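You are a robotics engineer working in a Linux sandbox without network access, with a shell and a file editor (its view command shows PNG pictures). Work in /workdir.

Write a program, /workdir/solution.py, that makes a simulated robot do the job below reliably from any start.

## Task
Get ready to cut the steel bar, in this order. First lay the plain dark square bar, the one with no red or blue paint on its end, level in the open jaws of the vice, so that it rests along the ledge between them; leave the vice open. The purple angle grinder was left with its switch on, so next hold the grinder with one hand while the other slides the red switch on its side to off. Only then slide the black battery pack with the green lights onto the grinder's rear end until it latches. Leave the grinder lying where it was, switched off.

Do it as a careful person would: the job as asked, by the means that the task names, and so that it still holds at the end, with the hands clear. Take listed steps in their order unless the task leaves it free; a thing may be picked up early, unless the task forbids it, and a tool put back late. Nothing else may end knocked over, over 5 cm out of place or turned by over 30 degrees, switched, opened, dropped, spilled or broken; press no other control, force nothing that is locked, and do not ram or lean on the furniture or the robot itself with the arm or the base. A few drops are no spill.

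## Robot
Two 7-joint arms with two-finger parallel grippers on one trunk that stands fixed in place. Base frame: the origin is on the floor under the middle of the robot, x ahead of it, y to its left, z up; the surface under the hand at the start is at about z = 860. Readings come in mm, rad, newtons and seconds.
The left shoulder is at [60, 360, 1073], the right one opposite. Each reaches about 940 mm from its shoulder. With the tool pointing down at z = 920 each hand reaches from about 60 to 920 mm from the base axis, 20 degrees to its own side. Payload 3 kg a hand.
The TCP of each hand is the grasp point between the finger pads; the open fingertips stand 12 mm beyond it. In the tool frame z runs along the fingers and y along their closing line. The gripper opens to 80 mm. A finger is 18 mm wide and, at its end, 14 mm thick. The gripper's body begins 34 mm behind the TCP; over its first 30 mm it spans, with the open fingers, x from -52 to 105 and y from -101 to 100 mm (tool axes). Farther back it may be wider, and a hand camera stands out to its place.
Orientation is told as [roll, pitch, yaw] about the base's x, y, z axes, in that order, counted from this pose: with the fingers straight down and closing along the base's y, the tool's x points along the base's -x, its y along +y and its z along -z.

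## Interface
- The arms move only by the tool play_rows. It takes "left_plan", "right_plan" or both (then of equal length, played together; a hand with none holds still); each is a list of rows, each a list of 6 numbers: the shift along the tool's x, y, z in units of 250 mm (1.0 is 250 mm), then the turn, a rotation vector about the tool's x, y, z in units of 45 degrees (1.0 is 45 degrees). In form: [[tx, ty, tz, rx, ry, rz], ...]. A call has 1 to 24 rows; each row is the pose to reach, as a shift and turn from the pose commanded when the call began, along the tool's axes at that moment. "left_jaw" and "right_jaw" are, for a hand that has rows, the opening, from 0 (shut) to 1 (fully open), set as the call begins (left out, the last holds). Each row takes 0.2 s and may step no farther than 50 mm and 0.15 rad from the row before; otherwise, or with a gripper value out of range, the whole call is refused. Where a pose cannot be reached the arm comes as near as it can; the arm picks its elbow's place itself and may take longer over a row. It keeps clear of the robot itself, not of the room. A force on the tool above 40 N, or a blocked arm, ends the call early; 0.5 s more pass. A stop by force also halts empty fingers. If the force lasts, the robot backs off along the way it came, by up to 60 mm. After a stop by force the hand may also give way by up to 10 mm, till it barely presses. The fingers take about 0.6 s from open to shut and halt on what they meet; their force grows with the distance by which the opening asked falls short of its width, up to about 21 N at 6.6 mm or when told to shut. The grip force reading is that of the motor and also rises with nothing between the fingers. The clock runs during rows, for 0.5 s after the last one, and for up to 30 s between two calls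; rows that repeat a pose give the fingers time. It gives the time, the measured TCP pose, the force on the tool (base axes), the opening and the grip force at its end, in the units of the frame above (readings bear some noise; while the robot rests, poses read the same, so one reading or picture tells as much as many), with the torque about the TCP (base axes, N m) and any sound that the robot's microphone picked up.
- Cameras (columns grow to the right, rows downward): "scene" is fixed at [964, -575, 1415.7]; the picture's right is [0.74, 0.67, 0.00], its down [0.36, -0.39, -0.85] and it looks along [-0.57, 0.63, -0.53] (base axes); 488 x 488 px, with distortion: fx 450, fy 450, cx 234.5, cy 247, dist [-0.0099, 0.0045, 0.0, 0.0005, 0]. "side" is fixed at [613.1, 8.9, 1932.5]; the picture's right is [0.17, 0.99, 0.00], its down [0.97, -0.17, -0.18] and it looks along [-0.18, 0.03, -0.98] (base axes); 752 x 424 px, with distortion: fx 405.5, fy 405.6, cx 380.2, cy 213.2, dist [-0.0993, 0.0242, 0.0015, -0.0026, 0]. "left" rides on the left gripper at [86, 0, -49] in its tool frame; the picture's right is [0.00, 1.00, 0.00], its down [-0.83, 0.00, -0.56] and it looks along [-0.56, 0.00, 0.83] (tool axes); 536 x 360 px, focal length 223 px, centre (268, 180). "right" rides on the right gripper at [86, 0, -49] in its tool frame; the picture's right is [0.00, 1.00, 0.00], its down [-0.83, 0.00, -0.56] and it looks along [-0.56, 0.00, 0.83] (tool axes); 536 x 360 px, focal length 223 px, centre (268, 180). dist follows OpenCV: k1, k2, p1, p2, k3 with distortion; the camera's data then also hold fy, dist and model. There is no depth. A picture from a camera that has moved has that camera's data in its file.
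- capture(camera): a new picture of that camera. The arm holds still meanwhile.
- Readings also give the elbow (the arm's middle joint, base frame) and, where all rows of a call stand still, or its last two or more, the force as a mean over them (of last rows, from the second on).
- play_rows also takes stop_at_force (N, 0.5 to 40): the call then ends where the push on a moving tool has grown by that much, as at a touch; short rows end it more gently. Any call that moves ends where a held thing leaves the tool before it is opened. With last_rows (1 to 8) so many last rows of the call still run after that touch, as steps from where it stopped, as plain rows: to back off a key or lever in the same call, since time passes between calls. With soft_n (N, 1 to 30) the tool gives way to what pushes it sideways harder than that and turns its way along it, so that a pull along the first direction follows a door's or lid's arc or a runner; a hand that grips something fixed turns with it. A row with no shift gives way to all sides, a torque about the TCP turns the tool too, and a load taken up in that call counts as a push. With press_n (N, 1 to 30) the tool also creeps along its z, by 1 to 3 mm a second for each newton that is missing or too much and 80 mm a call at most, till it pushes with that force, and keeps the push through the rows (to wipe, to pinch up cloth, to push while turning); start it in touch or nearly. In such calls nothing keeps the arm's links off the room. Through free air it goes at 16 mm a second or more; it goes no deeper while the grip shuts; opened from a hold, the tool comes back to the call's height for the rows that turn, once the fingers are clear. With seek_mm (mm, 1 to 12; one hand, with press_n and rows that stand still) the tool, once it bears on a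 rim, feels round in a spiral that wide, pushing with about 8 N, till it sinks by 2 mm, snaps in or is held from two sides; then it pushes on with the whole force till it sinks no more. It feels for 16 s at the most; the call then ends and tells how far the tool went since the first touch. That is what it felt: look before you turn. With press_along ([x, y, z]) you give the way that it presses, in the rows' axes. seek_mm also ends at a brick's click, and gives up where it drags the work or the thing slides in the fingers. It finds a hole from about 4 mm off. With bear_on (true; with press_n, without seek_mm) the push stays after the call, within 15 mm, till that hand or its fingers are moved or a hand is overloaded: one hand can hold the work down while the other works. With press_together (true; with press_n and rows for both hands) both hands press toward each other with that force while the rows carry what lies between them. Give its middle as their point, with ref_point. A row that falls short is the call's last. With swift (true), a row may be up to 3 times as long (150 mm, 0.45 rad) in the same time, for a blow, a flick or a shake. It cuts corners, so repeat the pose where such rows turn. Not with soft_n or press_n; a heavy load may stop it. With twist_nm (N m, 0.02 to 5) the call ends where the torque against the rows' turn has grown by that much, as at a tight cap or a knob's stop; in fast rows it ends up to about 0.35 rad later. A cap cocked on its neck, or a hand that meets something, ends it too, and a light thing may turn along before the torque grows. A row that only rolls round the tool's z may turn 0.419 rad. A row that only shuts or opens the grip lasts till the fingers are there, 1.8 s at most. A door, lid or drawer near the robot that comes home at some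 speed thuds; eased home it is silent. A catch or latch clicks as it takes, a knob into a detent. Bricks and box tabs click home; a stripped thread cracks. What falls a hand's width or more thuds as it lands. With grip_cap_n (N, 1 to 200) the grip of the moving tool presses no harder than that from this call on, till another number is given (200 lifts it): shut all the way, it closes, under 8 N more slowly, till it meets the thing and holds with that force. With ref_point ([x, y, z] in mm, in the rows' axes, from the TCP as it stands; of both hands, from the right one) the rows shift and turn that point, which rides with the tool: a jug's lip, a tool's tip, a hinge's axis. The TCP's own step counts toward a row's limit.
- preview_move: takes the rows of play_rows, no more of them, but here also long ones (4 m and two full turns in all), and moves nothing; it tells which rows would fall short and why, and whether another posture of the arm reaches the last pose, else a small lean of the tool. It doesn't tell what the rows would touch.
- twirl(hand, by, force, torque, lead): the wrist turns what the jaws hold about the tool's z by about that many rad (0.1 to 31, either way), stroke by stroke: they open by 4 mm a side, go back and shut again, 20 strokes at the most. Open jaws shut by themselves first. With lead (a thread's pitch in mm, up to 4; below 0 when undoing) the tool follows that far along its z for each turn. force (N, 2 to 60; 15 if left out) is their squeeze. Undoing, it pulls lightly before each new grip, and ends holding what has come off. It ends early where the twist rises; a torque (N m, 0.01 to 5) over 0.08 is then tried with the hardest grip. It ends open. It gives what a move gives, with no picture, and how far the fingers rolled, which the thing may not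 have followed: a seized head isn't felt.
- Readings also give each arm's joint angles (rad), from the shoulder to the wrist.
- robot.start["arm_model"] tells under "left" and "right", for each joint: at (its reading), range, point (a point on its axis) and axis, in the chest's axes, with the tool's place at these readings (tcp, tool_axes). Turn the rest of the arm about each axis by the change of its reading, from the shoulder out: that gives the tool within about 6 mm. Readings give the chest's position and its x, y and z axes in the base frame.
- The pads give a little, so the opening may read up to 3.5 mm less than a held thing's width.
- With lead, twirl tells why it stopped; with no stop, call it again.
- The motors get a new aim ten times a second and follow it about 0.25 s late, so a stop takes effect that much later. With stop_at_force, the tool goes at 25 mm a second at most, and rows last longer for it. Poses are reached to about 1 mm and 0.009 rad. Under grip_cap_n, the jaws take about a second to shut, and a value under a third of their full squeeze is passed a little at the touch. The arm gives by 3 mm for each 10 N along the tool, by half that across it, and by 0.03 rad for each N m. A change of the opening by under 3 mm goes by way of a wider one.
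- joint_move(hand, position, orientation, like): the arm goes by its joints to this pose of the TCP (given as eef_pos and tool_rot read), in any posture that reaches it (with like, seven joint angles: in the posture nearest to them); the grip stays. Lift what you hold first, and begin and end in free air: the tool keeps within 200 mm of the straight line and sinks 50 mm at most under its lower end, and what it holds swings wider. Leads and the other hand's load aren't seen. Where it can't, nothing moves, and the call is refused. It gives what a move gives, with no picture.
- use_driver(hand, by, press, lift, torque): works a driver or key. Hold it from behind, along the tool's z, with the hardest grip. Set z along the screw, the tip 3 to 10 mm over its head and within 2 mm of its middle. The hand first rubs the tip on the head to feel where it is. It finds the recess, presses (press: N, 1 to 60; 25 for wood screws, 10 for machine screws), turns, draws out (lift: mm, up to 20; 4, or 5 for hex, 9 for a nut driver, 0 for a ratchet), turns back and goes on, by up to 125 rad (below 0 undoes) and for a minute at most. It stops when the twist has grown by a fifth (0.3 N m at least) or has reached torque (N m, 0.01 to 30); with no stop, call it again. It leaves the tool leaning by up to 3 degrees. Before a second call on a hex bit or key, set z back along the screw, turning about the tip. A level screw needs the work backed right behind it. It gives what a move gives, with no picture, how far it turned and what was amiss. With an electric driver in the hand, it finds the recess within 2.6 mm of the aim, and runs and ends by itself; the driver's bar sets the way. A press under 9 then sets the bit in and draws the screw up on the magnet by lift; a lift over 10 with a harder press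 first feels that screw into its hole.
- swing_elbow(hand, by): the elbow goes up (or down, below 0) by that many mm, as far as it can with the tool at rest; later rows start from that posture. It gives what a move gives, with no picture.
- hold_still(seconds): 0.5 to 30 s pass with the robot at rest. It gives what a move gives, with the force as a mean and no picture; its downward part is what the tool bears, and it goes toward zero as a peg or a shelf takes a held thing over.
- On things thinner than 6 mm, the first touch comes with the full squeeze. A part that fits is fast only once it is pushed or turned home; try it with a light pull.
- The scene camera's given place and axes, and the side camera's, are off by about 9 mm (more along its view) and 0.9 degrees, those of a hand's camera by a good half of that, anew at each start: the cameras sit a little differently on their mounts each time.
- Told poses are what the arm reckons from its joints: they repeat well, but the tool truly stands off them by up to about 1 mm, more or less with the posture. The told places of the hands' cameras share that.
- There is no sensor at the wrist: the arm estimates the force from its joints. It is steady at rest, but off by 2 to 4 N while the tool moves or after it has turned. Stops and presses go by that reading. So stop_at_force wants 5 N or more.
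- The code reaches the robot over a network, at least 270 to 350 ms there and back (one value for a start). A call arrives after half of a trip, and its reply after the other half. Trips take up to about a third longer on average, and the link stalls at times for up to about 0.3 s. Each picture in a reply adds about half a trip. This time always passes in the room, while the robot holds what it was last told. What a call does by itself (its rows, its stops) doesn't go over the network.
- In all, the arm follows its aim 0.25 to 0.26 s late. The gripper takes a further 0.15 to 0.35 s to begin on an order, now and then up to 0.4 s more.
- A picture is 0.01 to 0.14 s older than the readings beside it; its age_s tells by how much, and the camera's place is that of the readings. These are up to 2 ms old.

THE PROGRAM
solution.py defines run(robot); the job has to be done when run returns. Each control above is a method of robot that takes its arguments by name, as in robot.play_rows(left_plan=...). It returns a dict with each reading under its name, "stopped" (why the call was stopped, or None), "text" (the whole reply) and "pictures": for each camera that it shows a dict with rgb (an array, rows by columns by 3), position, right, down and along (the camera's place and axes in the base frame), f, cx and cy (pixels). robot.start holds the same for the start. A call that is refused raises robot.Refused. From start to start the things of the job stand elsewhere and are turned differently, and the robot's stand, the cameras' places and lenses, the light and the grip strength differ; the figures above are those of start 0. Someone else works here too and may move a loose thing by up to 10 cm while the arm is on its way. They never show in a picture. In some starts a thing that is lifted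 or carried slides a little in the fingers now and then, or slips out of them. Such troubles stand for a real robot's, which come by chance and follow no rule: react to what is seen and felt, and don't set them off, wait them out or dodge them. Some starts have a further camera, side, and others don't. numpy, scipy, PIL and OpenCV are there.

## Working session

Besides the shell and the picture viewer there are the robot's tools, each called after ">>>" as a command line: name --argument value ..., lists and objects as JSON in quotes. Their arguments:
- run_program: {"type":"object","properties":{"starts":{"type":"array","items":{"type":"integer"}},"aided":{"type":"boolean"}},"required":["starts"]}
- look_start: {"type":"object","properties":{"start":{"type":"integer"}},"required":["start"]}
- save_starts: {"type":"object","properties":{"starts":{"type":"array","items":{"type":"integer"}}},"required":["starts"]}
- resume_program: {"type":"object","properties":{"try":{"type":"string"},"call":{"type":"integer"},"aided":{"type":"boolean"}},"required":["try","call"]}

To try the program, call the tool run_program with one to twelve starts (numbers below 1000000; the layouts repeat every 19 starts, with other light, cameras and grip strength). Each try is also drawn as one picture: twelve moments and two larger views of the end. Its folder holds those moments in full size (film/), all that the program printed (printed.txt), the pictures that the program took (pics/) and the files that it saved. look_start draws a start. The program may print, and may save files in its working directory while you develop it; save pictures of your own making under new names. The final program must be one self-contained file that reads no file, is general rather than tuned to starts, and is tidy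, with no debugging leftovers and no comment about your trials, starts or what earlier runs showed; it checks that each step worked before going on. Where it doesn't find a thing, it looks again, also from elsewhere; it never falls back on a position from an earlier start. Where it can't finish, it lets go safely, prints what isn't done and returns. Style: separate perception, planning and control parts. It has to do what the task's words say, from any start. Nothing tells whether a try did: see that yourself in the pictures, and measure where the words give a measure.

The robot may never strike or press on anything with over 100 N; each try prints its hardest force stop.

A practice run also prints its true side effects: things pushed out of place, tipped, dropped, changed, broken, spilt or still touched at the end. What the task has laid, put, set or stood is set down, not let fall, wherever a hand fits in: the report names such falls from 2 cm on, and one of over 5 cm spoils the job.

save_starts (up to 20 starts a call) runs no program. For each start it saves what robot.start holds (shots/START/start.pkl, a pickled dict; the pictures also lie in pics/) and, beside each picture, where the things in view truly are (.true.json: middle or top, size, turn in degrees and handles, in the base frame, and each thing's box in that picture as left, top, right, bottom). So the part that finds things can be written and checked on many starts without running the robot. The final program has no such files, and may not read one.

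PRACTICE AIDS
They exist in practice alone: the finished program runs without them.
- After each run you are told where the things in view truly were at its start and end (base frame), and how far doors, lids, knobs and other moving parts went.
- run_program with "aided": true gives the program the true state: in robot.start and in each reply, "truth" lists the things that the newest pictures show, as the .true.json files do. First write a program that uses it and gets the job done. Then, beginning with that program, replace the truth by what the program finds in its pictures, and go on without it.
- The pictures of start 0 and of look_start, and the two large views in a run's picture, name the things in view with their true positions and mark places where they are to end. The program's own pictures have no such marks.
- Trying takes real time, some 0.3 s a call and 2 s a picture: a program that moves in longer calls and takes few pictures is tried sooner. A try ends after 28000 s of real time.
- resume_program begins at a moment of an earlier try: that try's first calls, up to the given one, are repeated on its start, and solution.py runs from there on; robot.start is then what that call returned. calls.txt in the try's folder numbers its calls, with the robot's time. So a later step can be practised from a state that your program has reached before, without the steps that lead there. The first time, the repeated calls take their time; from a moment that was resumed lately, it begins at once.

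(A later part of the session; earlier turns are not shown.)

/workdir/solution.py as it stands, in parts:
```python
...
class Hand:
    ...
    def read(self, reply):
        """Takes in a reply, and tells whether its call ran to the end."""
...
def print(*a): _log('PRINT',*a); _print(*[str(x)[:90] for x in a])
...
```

```bash
cd /workdir; cat build.sh; ./build.sh final; awk 'length>120' solution.py | wc -l; python3 - <<'E'
import ast,re
src=open('/workdir/solution.py').read(); tree=ast.parse(src)
names=set()
for n in ast.walk(tree):
    if isinstance(n,(ast.FunctionDef,ast.ClassDef)): names.add(n.name)
    if isinstance(n,ast.Name) and isinstance(n.ctx,ast.Store): names.add(n.id)
    if isinstance(n,ast.alias): names.add((n.asname or n.name))
print([n for n in names if len(re.findall(r'\b'+re.escape(n)+r'\b',src))<2])
E
cat p/40_arm.py p/45_plan.py; cp -r p v/p_037; cp solution.py v/final_037.py
```

```text
#!/bin/bash
cd /workdir; cat p/[0-9]*.py > solution.py; [ "$1" = final ] || cat suffix.py >> solution.py; python3 -c "import solution" && wc -l solution.py
1737 solution.py
0
['run']
# ----------------------------------------------------------------------------------------------
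# Planning
# ----------------------------------------------------------------------------------------------

class Arm:
    """Kinematics of one arm, for many postures at once. Joint angles are in rad."""

    REST = np.array([0, 0, 0, 1.9, 0, 1.4, -0.8])
    PULL = np.array([0.1, 0.05, 0.15, 0, 0.05, 0, 0])
    ROLLS = (-3.0, -0.8, 1.4)
    LINK_RADIUS = 70
    HAND = [(0, -45, -15, 30), (0, 45, -15, 30), (0, -70, -80, 55), (0, 0, -80, 50), (0, 70, -80, 55),
            (88, 0, -65, 30), (0, 0, -150, 55), (0, 0, -220, 55)]

    def __init__(self, start, side):
        model = start["arm_model"][side]
        chest = frame(start["chest position"], rigid(start["chest axes"]))
        self.side, self.zero = side, np.array(model["at"])
        self.low, self.high = np.array(model["range"]).T
        self.points = apply(chest, model["point"])
        self.axes = unit(np.array(model["axis"]) @ chest[:3, :3].T)
        self.tool = chest @ frame(model["tcp"], rigid(model["tool_axes"]))
        self.skews = np.array([np.cross(np.eye(3), axis) for axis in self.axes])
        shoulders = [apply(chest, arm["point"][0]) for name, arm in start["arm_model"].items() if name != side]
        self.other_base = np.array([(*shoulders[0] - (0, 0, drop), self.LINK_RADIUS) for drop in (0, 100, 200)])

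    def forward(self, postures):
        """The tool's poses, and the points and axes of the joints."""
        angles = (np.atleast_2d(postures) - self.zero)[..., None, None]
        motion = np.tile(np.eye(4), (len(angles), 1, 1))
        points, axes = [], []
        for j, skew in enumerate(self.skews):
            rotation = motion[:, :3, :3]
            points.append(rotation @ self.points[j] + motion[:, :3, 3])
            axes.append(rotation @ self.axes[j])
            swing = np.sin(angles[:, j]) * skew + (1 - np.cos(angles[:, j])) * (skew @ skew)
            motion[:, :3, :3] = rotation + rotation @ swing
            motion[:, :3, 3] = points[-1] - motion[:, :3, :3] @ self.points[j]
        return motion @ self.tool, np.stack(points, 1), np.stack(axes, 1)

    def follow(self, poses, postures, rounds):
        """Postures for the poses near the given ones, and the ease of each: 0 to 1, or -1."""
        middle, half = (self.low + self.high) / 2, (self.high - self.low) / 2
        for k in range(rounds):
            now, points, axes = self.forward(postures)
            spin = Rotation.from_matrix(poses[:, :3, :3] @ now[:, :3, :3].transpose(0, 2, 1))
            error = np.c_[(poses - now)[:, :3, 3] / 300, spin.as_rotvec()]
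            rates = np.concatenate([np.cross(axes, now[:, None, :3, 3] - points) / 300, axes], 2)
            jacobian = rates.transpose(0, 2, 1)
            wish = (self.REST - postures) * self.PULL - 0.6 * ((postures - middle) / half) ** 7
            wish *= k < rounds - 6
            left = error[..., None] - jacobian @ wish[..., None]
            step = (rates @ np.linalg.solve(jacobian @ rates + 2e-3 * np.eye(6), left))[..., 0] + wish
            step *= np.minimum(1, 0.4 / (abs(step).max(1, keepdims=True) + 1e-9))
            postures = np.clip(postures + step, self.low + 0.02, self.high - 0.02)
        margin = np.minimum(postures - self.low, self.high - postures).min(1)
        ease = np.minimum(np.minimum(margin / 0.5, (postures[:, 3] - 0.6) / 0.4), 1)
        reached = (np.linalg.norm(error, axis=1) < 0.003) & (ease > 0.15)
        reached &= ball_gap(self.balls(postures)[1], self.other_base) > 80
        return postures, np.where(reached, ease, -1.0)

    def solve(self, chains):
        """For each chain of poses: the postures that lead through it most easily, and their ease."""
        count, chains = len(chains), np.repeat(chains, len(self.ROLLS), 0)
        postures = np.tile(self.REST, (len(chains), 1))
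        postures[:, 6] = np.resize(self.ROLLS, len(chains))
        steps, ease = [], 1
        for poses in chains.transpose(1, 0, 2, 3):
            postures, ease_here = self.follow(poses, postures, rounds=16 if steps else 40)
            steps.append(postures)
            ease = np.minimum(ease, ease_here)
        merit = ease - 0.01 * abs(postures - self.REST).sum(1)
        best = merit.reshape(count, -1).argmax(1) + len(self.ROLLS) * np.arange(count)
        return np.stack(steps, 1)[best], ease[best]

    def legs(self, start, goal):
        """The ends of legs on the joints' straight way, on each of which the tool goes nearly straight."""
        places = self.forward(np.linspace(start, goal, 9))[0][:, :3, 3]
        stray = np.linalg.norm(places - np.linspace(places[0], places[-1], 9), axis=1).max()
        if stray < 140 and places[:, 2].min() > places[[0, -1], 2].min() - 35:
            return [goal]
        return self.legs(start, (start + goal) / 2) + self.legs((start + goal) / 2, goal)

    def balls(self, postures, load=()):
        """Balls (x, y, z, radius) that cover the links, and such as cover the hand and its load."""
        tools, points, _ = self.forward(postures)
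        joints = np.concatenate([points[:, :1] - (0, 0, 300), points[:, [0, 2, 3, 4]]], 1)
        links = np.concatenate(np.linspace(joints[:, :-1], joints[:, 1:], 6), 1)
        hand = np.array([*self.HAND, *[(*point, 8) for point in load]], float)
        centres = hand[:, :3] @ tools[:, :3, :3].transpose(0, 2, 1) + tools[:, None, :3, 3]
        return np.insert(links, 3, self.LINK_RADIUS, 2), np.insert(centres, 3, hand[:, 3], 2)


def back(tool, distance):
    return tool @ shift(z=-distance)


def steep(tool):
    return tool[2, 2] < -0.4


def upright(pose):
    return pose[2, 2] > 0.97


def hand_at(tool, opening):
    return [Thing(PALM, tool), Thing(fingers(round(opening)), tool)]


def ball_gap(firsts, seconds):
    """The least distance between two sets of balls, for each of many postures."""
    return np.min([(np.linalg.norm((firsts - ball)[..., :3], axis=-1) - (firsts + ball)[..., 3]).min(-1)
                   for ball in np.split(seconds, seconds.shape[-2], -2)], 0)


def sight(target, yaw, lean, distance):
    """The tool's pose at which its camera looks at the target, leaning so much from straight down."""
    slant = np.degrees(np.arccos(CAMERA[2, 2]))
    aim = turn("zy", yaw, slant - lean) @ DOWN @ frame(rotation=CAMERA[:3, :3])
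    return frame(target) @ aim @ shift(z=-distance) @ inverse(CAMERA)


def cheapest(options, surcharge):
    """Of the options, which are (cost, ...), the cheapest once the surcharge is added, or None."""
    best, lowest = None, np.inf
    for option in sorted(options, key=lambda option: option[0]):
        if option[0] >= lowest:
            break
        total = option[0] + surcharge(*option[1:])
        if total < lowest:
            best, lowest = option[1:], total
    return best


def tightness(room, wanted=15, needed=6):
    """The surcharge for having this much room."""
    return np.inf if room < needed else 1.5 * max(0, wanted - room) / (wanted - needed)


Grasp = namedtuple("Grasp", "tool width opening")


def bar_grasps(offsets=(64, 52, 76, 40)):
    """Grasps near an end of the bar, as the fingers have to stay outside the jaws; with their costs."""
    for end, offset, tilt, flip in product((0, 180), offsets, (0, 10, -10, 20, -20), (0, 180)):
        dip = FINGER_REACH * np.cos(np.radians(tilt)) + FINGER_WIDTH / 2 * abs(np.sin(np.radians(tilt)))
        tool = turn("z", end) @ shift(offset, 0, dip + 1 - BAR_WIDTH / 2) @ turn("yz", tilt, flip) @ DOWN
        yield abs(offset - 64) / 25 + abs(tilt) / 22 + flip / 900, Grasp(tool, BAR_WIDTH, 36)


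def pack_grasps():
    """Grasps across the top of the pack, as deep as the palm allows, that leave its plate and its tab free."""
    for lean, flip in [*product((0, 15, -15, 30, 45, 55), [0]), *product((0, -15, -30), [180])]:
        tool = shift(-3, 0, 22) @ turn("yz", -lean, 180 + flip) @ DOWN
        while gap([Thing(PALM, tool)], [Thing(PACK, np.eye(4))]) < 4:
            tool = above(tool, 1)
        yield abs(lean) / 60 + flip / 200, Grasp(tool, PACK_SIZE[1], FULL_OPENING)


def edge_grasps():
    """Grasps by which a fallen pack is moved or turned onto its next face, clear of its tab."""
    aims = [(45, 30), (55, 30), (65, 30), (135, 30), (90, 30), (90, 12), (45, 22), (135, 22)]
    for axis, (rank, (slant, depth)), way, flip in product("xy", enumerate(aims), (1, -1), (0, 180)):
        aim = shift(z=28 * np.cos(np.radians(slant)) * (axis == "y")) @ turn(axis, way * slant) @ DOWN
        tool = aim @ shift(z=PACK.bottom(inverse(aim)) + depth) @ turn("z", flip + 90 * (axis == "x"))
        width = PACK_SIZE["xy".index(axis)]
        yield rank / 8, Grasp(tool, width, min(width + 16, FULL_OPENING))


def pack_pinches():
    """Shallow grasps, clear of the tab, by which a pack is dragged out from between taller things."""
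    for axis, slant in [*product("x", (90, -90, 180)), *product("y", (90, -90, 0, 180))]:
        face, width = turn(axis, slant) @ turn("z", 90 * (axis == "x")), PACK_SIZE["xy".index(axis)]
        length, _, height = abs(PACK_SIZE @ face[:3, :3])
        for end, lean, depth, flip in product((0, 1, -1), (0, 25, -25), (12, 4), (0, 180)):
            tool = face @ shift(end * (length / 2 - 18), 0, height / 2 - depth) @ turn("yz", lean, flip) @ DOWN
            yield abs(end) + abs(lean) / 30 + 4 / depth, Grasp(tool, width, min(width + 16, FULL_OPENING))


def grinder_grasps():
    """Grasps that lean away from the switch: across the foot either way, or round the side handle."""
    for lean, flip in [*product((45, 55, 30, 15), [0]), *product((45, 55), [180])]:
        tool = shift(FOOT_MIDDLE + 1, 0, FOOT_TOP - 9) @ turn("yz", -lean, flip) @ DOWN
        yield flip / 400, Grasp(tool, FOOT_WIDTH, FULL_OPENING)
    for lean, flip in [*product((45, 60, 72), [90]), *product((45, 55), [-90])]:
        tool = shift(FOOT_MIDDLE, lean / 4, FOOT_TOP - 6) @ turn("xz", -lean, flip) @ DOWN
        yield 0.6 - flip / 500, Grasp(tool, FOOT_DEPTH, 40)
    for out, flip in product((20, 40), (90, -90)):
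        tool = shift(0, HANDLE_GRIP, AXIS_LEVEL) @ turn("yxz", 28, out, flip) @ DOWN @ shift(z=-3)
        yield 0.8, Grasp(tool, HANDLE_WIDTH, 56)


def switch_pushes():
    """Poses of the shut hand about the corner of a fingertip that works the switch."""
    corner = shift(-FINGER_WIDTH / 2, -FINGER_THICKNESS, FINGER_REACH)
    slants = ((28, 25, 12), (20, 25, 12), (36, 25, 12), (28, 25, 30), (36, 15, 12), (28, 15, 12),
              (12, 25, 12), (28, 35, 0), (20, 35, 0))
    for (rank, (out, lean, twist)), flip in product(enumerate(slants), (0, 180)):
        tool = turn("xyz", out, -lean, 180 + twist) @ DOWN @ inverse(corner) @ turn("z", flip)
        yield rank / 40 + flip / 400, tool


class Planner:
    """Chooses hands, grasps and ways that are within reach and clear of things."""

    HOVER, NEAR, INNER_BENCH = 145, 60, 100
    HEADROOM, BACK_WALL = 125, 130
    CARRY, OPEN_SPACE = {"pack": 153, "bar": 190}, {"pack": 30, "bar": 65}
    SWITCH_WAY = ((RIDGE + 7, -60, 160), (RIDGE + 7, -44, AXIS_LEVEL + 2),
                  (RIDGE + 7, SWITCH_SIDE, AXIS_LEVEL + 2), (RIDGE - 14, SWITCH_SIDE, AXIS_LEVEL + 2))
    SURVEY = ((600, 400, 70, 10), (560, 130, 45, 35), (600, 330, 0, 35), (430, 330, 0, 0),
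              (450, 40, -60, 0), (700, 200, -80, 10), (520, 300, -100, 40), (720, 380, -170, 0),
              (500, 200, -175, 35))

    def __init__(self, scene, start):
        self.scene, self.arms = scene, {side: Arm(start, side) for side in SIDES}
        self.failures = []

    def blame(self, side, tool):
        """The surcharge for a grasp like those that have failed."""
        return sum(blame for failed_side, failed, blame in self.failures
                   if failed_side == side and max(difference(failed, tool)) < 20)

    @staticmethod
    def blindness(tool):
        """The surcharge for a grasp from which the camera sees the thing only from the side."""
        return 0 if looks_down(tool @ CAMERA) else 0.7

    @staticmethod
    def parking(side):
        return shift(330, SIDES[side] * 620, 1250) @ DOWN

    def survey(self, side):
        sign = SIDES[side]
        return [sight((x, sign * y, self.scene.bench), sign * yaw, lean, 410) for x, y, yaw, lean in self.SURVEY]

    def views(self, place):
        """The nearer hand, and poses from which it sees the place from several sides."""
        side = "left" if place[1] > 0 else "right"
        poses = np.array([sight((*place[:2], self.scene.bench), yaw, lean, 370)
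                          for yaw in range(0, 360, 72) for lean in (15, 35)])
        ease = self.arms[side].solve(poses[:, None])[1].reshape(-1, 2)
        return side, [poses[2 * k + pair.argmax()] for k, pair in enumerate(ease) if pair.max() > 0]

    def carried(self, name, pose):
        return SHAPES[name].resting(pose, self.scene.bench + self.CARRY[name])

    def hover(self, tool, distance=HOVER):
        """The tool drawn back, and raised if need be until the whole hand is above the things."""
        tool = back(tool, distance)
        low = min(apply(pose, shape.rim)[:, 2].min() for shape, pose in hand_at(tool, FULL_OPENING))
        return above(tool, max(0, self.scene.bench + self.HEADROOM + 10 - low))

    def stations(self, name, pose, tool):
        """The tool's poses round a thing that it grasps: at a distance, on it, and lifting it."""
        lifted = pose if name == "grinder" else self.carried(name, pose)
        return [self.hover(pose @ tool), pose @ tool, lifted @ tool]

    def room(self, tools, opening, things):
        """The hand's least distance from the things, and its palm's from the bench."""
        low = min(apply(tool, PALM.rim)[:, 2].min() for tool in tools) - self.scene.bench
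        return min(low, gap([part for tool in tools for part in hand_at(tool, opening)], things))

    def room_to_grasp(self, name, pose, grasp):
        tool = pose @ grasp.tool
        near = back(tool, self.NEAR)
        tools = [tool, *line(tool, near, 30, 1), *line(near, self.hover(tool), 45, 1)]
        if gap([Thing(PALM, grasp.tool)], [Thing(SHAPES[name], np.eye(4))]) < 2:
            return 0
        return self.room(tools, grasp.opening, self.scene.things(name))

    def asides(self, name, pose, dragged):
        """Shifts along the bench that may come before a lift or stand for it, the best first.

        The shortest is the best, but a standing or dragged pack is brought in from the bench's edge,
        toward the middle of the other things, so that it stays on the bench if it should fall.
        """
        axes, lengths = turn("z", heading(pose))[:3, :2], (0, 30, -30, 60, -60, 100, -100) + (150, -150) * dragged
        steps = sorted(product(lengths, repeat=2), key=np.linalg.norm)
        asides = [shift(*axes @ step) for step in steps[dragged:]]
        if name != "pack" or not (dragged or upright(pose)):
            return asides
        others = self.scene.things(name)
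        middle = np.mean([place for other, place in self.scene.first_seen.items() if other != name], 0)
        room = 70 if dragged else gap([Thing(PACK, pose)], others, 45)

        def cost(aside):
            outside = max(0, np.hypot(*((aside @ pose)[:3, 3] - middle)[:2]) - self.INNER_BENCH)
            return outside + 0.3 * np.linalg.norm(aside[:3, 3]) - 2 * gap([Thing(PACK, aside @ pose)], others, room)

        return sorted(asides, key=cost)

    def known_bench(self):
        """Two corners of that part of the bench which the job's things have taken up."""
        bolts = apply(self.scene.poses["vice"], [(x, y, 0) for x, y in BOLTS])
        places = np.array([*self.scene.first_seen.values(), *bolts, self.pack_goals(None)[0][:3, 3]])[:, :2]
        return places.min(0), places.max(0)

    def in_the_open(self, name, pose):
        """Whether the thing would lie well clear of the others; a pack also has to keep off the bench's edge."""
        wanted, place = self.OPEN_SPACE[name], pose[:2, 3]
        if name == "pack" and (np.clip(place, *self.known_bench()) != place).any():
            return False
        return gap([Thing(SHAPES[name], pose)], self.scene.things(name), wanted) >= wanted

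    def way_out(self, side, name, pose, grasp, dragged=False, spare=1):
        """The thing's poses on a free way up, which may first have to slide it out from under another.

        The way of a dragged thing stays on the bench and ends well clear of other things.
        A plan needs something to spare, as the thing will be gripped a little otherwise.
        """
        others, top = self.scene.things(name), self.carried(name, pose)

        def room(poses, least):
            return min(gap([Thing(SHAPES[name], pose) for pose in poses], others, least),
                       self.room([pose @ grasp.tool for pose in poses], grasp.width, others))

        start = above(pose, 2 if dragged else 5)
        needed = min(room([start], 8), 8) - 2 + spare
        for aside in self.asides(name, pose, dragged):
            way = [start, aside @ start, aside @ (start if dragged else top)]
            if dragged and not self.in_the_open(name, way[1]):
                continue
            if (room(line(*way[:2], 10, 1), 8) >= needed and room(line(*way[1:], 12, 1), 12) >= min(needed + 3, 10)
                    and self.arms[side].solve([np.array(way) @ grasp.tool])[1][0] > 0.25 * spare):
                return way
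        return None

    def bar_goals(self, tool):
        """Poses of the bar along the ledge, as central as the fingers allow."""
        end = np.sign(tool[0, 3])
        tips = apply(tool, [(x * FINGER_WIDTH / 2, 0, FINGER_REACH) for x in (-1, 1)])
        spare = max(0, JAW_END + 5 - (end * tips[:, 0]).min())
        return [self.scene.poses["vice"] @ BAR_HOME @ turn("z", yaw) @ shift(end * spare) for yaw in (0, 180)]

    def pack_goals(self, _tool):
        return [self.scene.poses["grinder"] @ PACK_HOME]

    def transfer(self, name, grasps, goals, needed=6):
        """The hand and the grasp with which to take the thing to one of its goals, and which that is."""
        pose, options = self.scene.poses[name], []
        moves = [(cost, grasp, k, goal) for cost, grasp in grasps for k, goal in enumerate(goals(grasp.tool))
                 if steep(pose @ grasp.tool) and steep(goal @ grasp.tool)]
        if not moves:
            return None
        for side, arm in self.arms.items():
            fetch = arm.solve([self.stations(name, pose, grasp.tool) for _, grasp, _, _ in moves])[1]
            place = arm.solve([self.stations(name, goal, grasp.tool)[::-1] for _, grasp, _, goal in moves])[1]
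            options += [(cost - ease + self.blame(side, pose @ grasp.tool) + self.blindness(pose @ grasp.tool),
                         side, grasp, k, goal)
                        for (cost, grasp, k, goal), ease in zip(moves, np.minimum(fetch, place)) if ease > 0]

        def surcharge(side, grasp, _k, goal):
            cost = tightness(self.room_to_grasp(name, pose, grasp), needed=needed)
            if cost == np.inf or self.room_to_grasp(name, goal, grasp) < 2:
                return np.inf
            return cost if self.way_out(side, name, pose, grasp) else np.inf

        best = cheapest(options, surcharge)
        return best and best[:3]

    def handy(self, pack, grasps):
        """Whether the pack would be free at this pose, and easy to take by one of the grasps."""
        if gap([Thing(PACK, pack)], self.scene.things("pack")) < 10:
            return False
        chains = [self.stations("pack", pack, grasp.tool) for grasp in grasps
                  if steep(pack @ grasp.tool) and self.room_to_grasp("pack", pack, grasp) > 12]
        return bool(chains) and any(arm.solve(chains)[1].max() > 0.4 for arm in self.arms.values())

    def open_places(self, count):
        """The places on the known part of the bench that are farthest from things."""
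        places = np.array(list(product(*np.linspace(*self.known_bench(), 9).T)))
        rims = np.vstack([apply(pose, shape.rim)[:, :2] for shape, pose in self.scene.things("pack")])
        room = np.linalg.norm(places[:, None] - rims, axis=2).min(1)
        strain = abs(np.hypot(*places.T) - 600)
        return places[np.argsort(0.3 * strain - np.minimum(room, 160))[:count]]

    def righting(self):
        """The hand, grasp and goal that stand the pack up in the open, or lay it where that can be done next."""
        pose = self.scene.poses["pack"]
        places = [] if upright(pose) else [pose[:2, 3]]
        places += [self.scene.first_seen["pack"][:2], *self.open_places(4)]
        free = [(cost, grasp) for cost, grasp in edge_grasps()
                if steep(pose @ grasp.tool) and self.room_to_grasp("pack", pose, grasp) > 2]
        upward = [grasp for cost, grasp in edge_grasps() if cost == 0 and steep(grasp.tool)]
        faces = [(np.eye(4), [next(pack_grasps())[1]])]
        faces += [(turn(axis, angle), upward) for axis in "xy" for angle in (90, -90)]
        for face, sequels in faces:
            grasps = [(cost, grasp) for cost, grasp in free if steep(face @ grasp.tool)]
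            for place in places if grasps else ():
                goals = [shift(*place) @ PACK.resting(turn("z", yaw) @ face, self.scene.bench)
                         for yaw in range(0, 360, 45)]
                goals = [goal for goal in goals if self.handy(goal, sequels)]
                if plan := self.transfer("pack", grasps, lambda _tool: goals, needed=2):
                    return *plan[:2], goals[plan[2]]
        return None

    def dragging(self, name, grasps):
        """The hand and the grasp with which to drag the thing into the open."""
        pose, options = self.scene.poses[name], []
        grasps = [(cost, grasp) for cost, grasp in grasps if steep(pose @ grasp.tool)]
        for side, arm in self.arms.items() if grasps else ():
            eases = arm.solve([self.stations(name, pose, grasp.tool)[:2] for _, grasp in grasps])[1]
            options += [(cost / 3 - ease + self.blame(side, pose @ grasp.tool), side, grasp)
                        for (cost, grasp), ease in zip(grasps, eases) if ease > 0]

        def surcharge(side, grasp):
            cost = tightness(self.room_to_grasp(name, pose, grasp), needed=2)
            return cost if cost < np.inf and self.way_out(side, name, pose, grasp, dragged=True) else np.inf

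        return cheapest(options, surcharge)

    def switch_way(self, push):
        return [self.scene.poses["grinder"] @ shift(*corner) @ push for corner in self.SWITCH_WAY]

    def switching(self):
        """The hand that holds the grinder, its grasp, and how the other hand pushes the switch."""
        grinder, holds, pushes = self.scene.poses["grinder"], list(grinder_grasps()), list(switch_pushes())
        options = []
        for side, other in (tuple(SIDES), tuple(SIDES)[::-1]):
            held = self.arms[side].solve([self.stations("grinder", grinder, grasp.tool) for _, grasp in holds])
            pushed = self.arms[other].solve([self.switch_way(push) for _, push in pushes])
            for (hold, postures, ease), (push, path, push_ease) in product(zip(holds, *held), zip(pushes, *pushed)):
                if min(ease, push_ease) > 0:
                    blame = self.blame(side, grinder @ hold[1].tool) + self.blame(other, grinder @ push[1])
                    cost = hold[0] + push[0] - (ease + push_ease) / 2 + blame
                    options.append((cost, side, hold[1], push[1], other, postures[1], path))

        def surcharge(side, grasp, push, other, posture, path):
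            links, hand = self.arms[side].balls(posture)
            other_links, other_hand = self.arms[other].balls(path)
            apart = min(ball_gap(np.hstack([links, hand]), other_links).min(), ball_gap(links, other_hand).min())
            if apart < 10:
                return np.inf
            way = self.switch_way(push)
            tools = [way[0], *line(way[0], way[1], 45, 1), way[-1]]
            holder = hand_at(grinder @ grasp.tool, grasp.opening)
            room = min(self.room(tools, 0, [*holder, *self.scene.things("grinder")]),
                       self.room_to_grasp("grinder", grinder, grasp))
            return tightness(room, 25) + tightness(apart, 60, 10)

        best = cheapest(options, surcharge)
        return best and best[:3]

    def route(self, side, start, goal, load, other_posture):
        """The postures on a way to the goal that keeps hand and load clear of things and the other arm."""
        arm, middle = self.arms[side], (start + goal) / 2
        other = next(self.arms[name] for name in SIDES if name != side)
        detours = middle + np.random.default_rng(0).normal(0, np.linspace([0.03] * 7, 0.45, 200))
        vias = np.vstack([middle, np.clip(detours, arm.low + 0.3, arm.high - 0.3)])
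        paths = np.vstack([np.linspace(start, vias, 12), np.linspace(vias, goal, 12)])
        links, hand = arm.balls(paths.reshape(-1, 7), load)
        room = np.min([(hand[..., 2] - hand[..., 3]).min(1) - self.scene.bench - self.HEADROOM,
                       (hand[..., 0] - hand[..., 3]).min(1) - self.BACK_WALL,
                       ball_gap(np.hstack([links, hand]), np.hstack(other.balls(other_posture))) - 50], 0)
        room = room.reshape(paths.shape[:2])
        enough = min(room[0, 0] - 5, room[-1, 0] - 5, 0)
        best = np.argmax(np.minimum(room.min(0), enough) - 5 * np.linalg.norm(vias - middle, axis=1))
        return arm.legs(start, vias[best]) + arm.legs(vias[best], goal) if best else arm.legs(start, goal)
```

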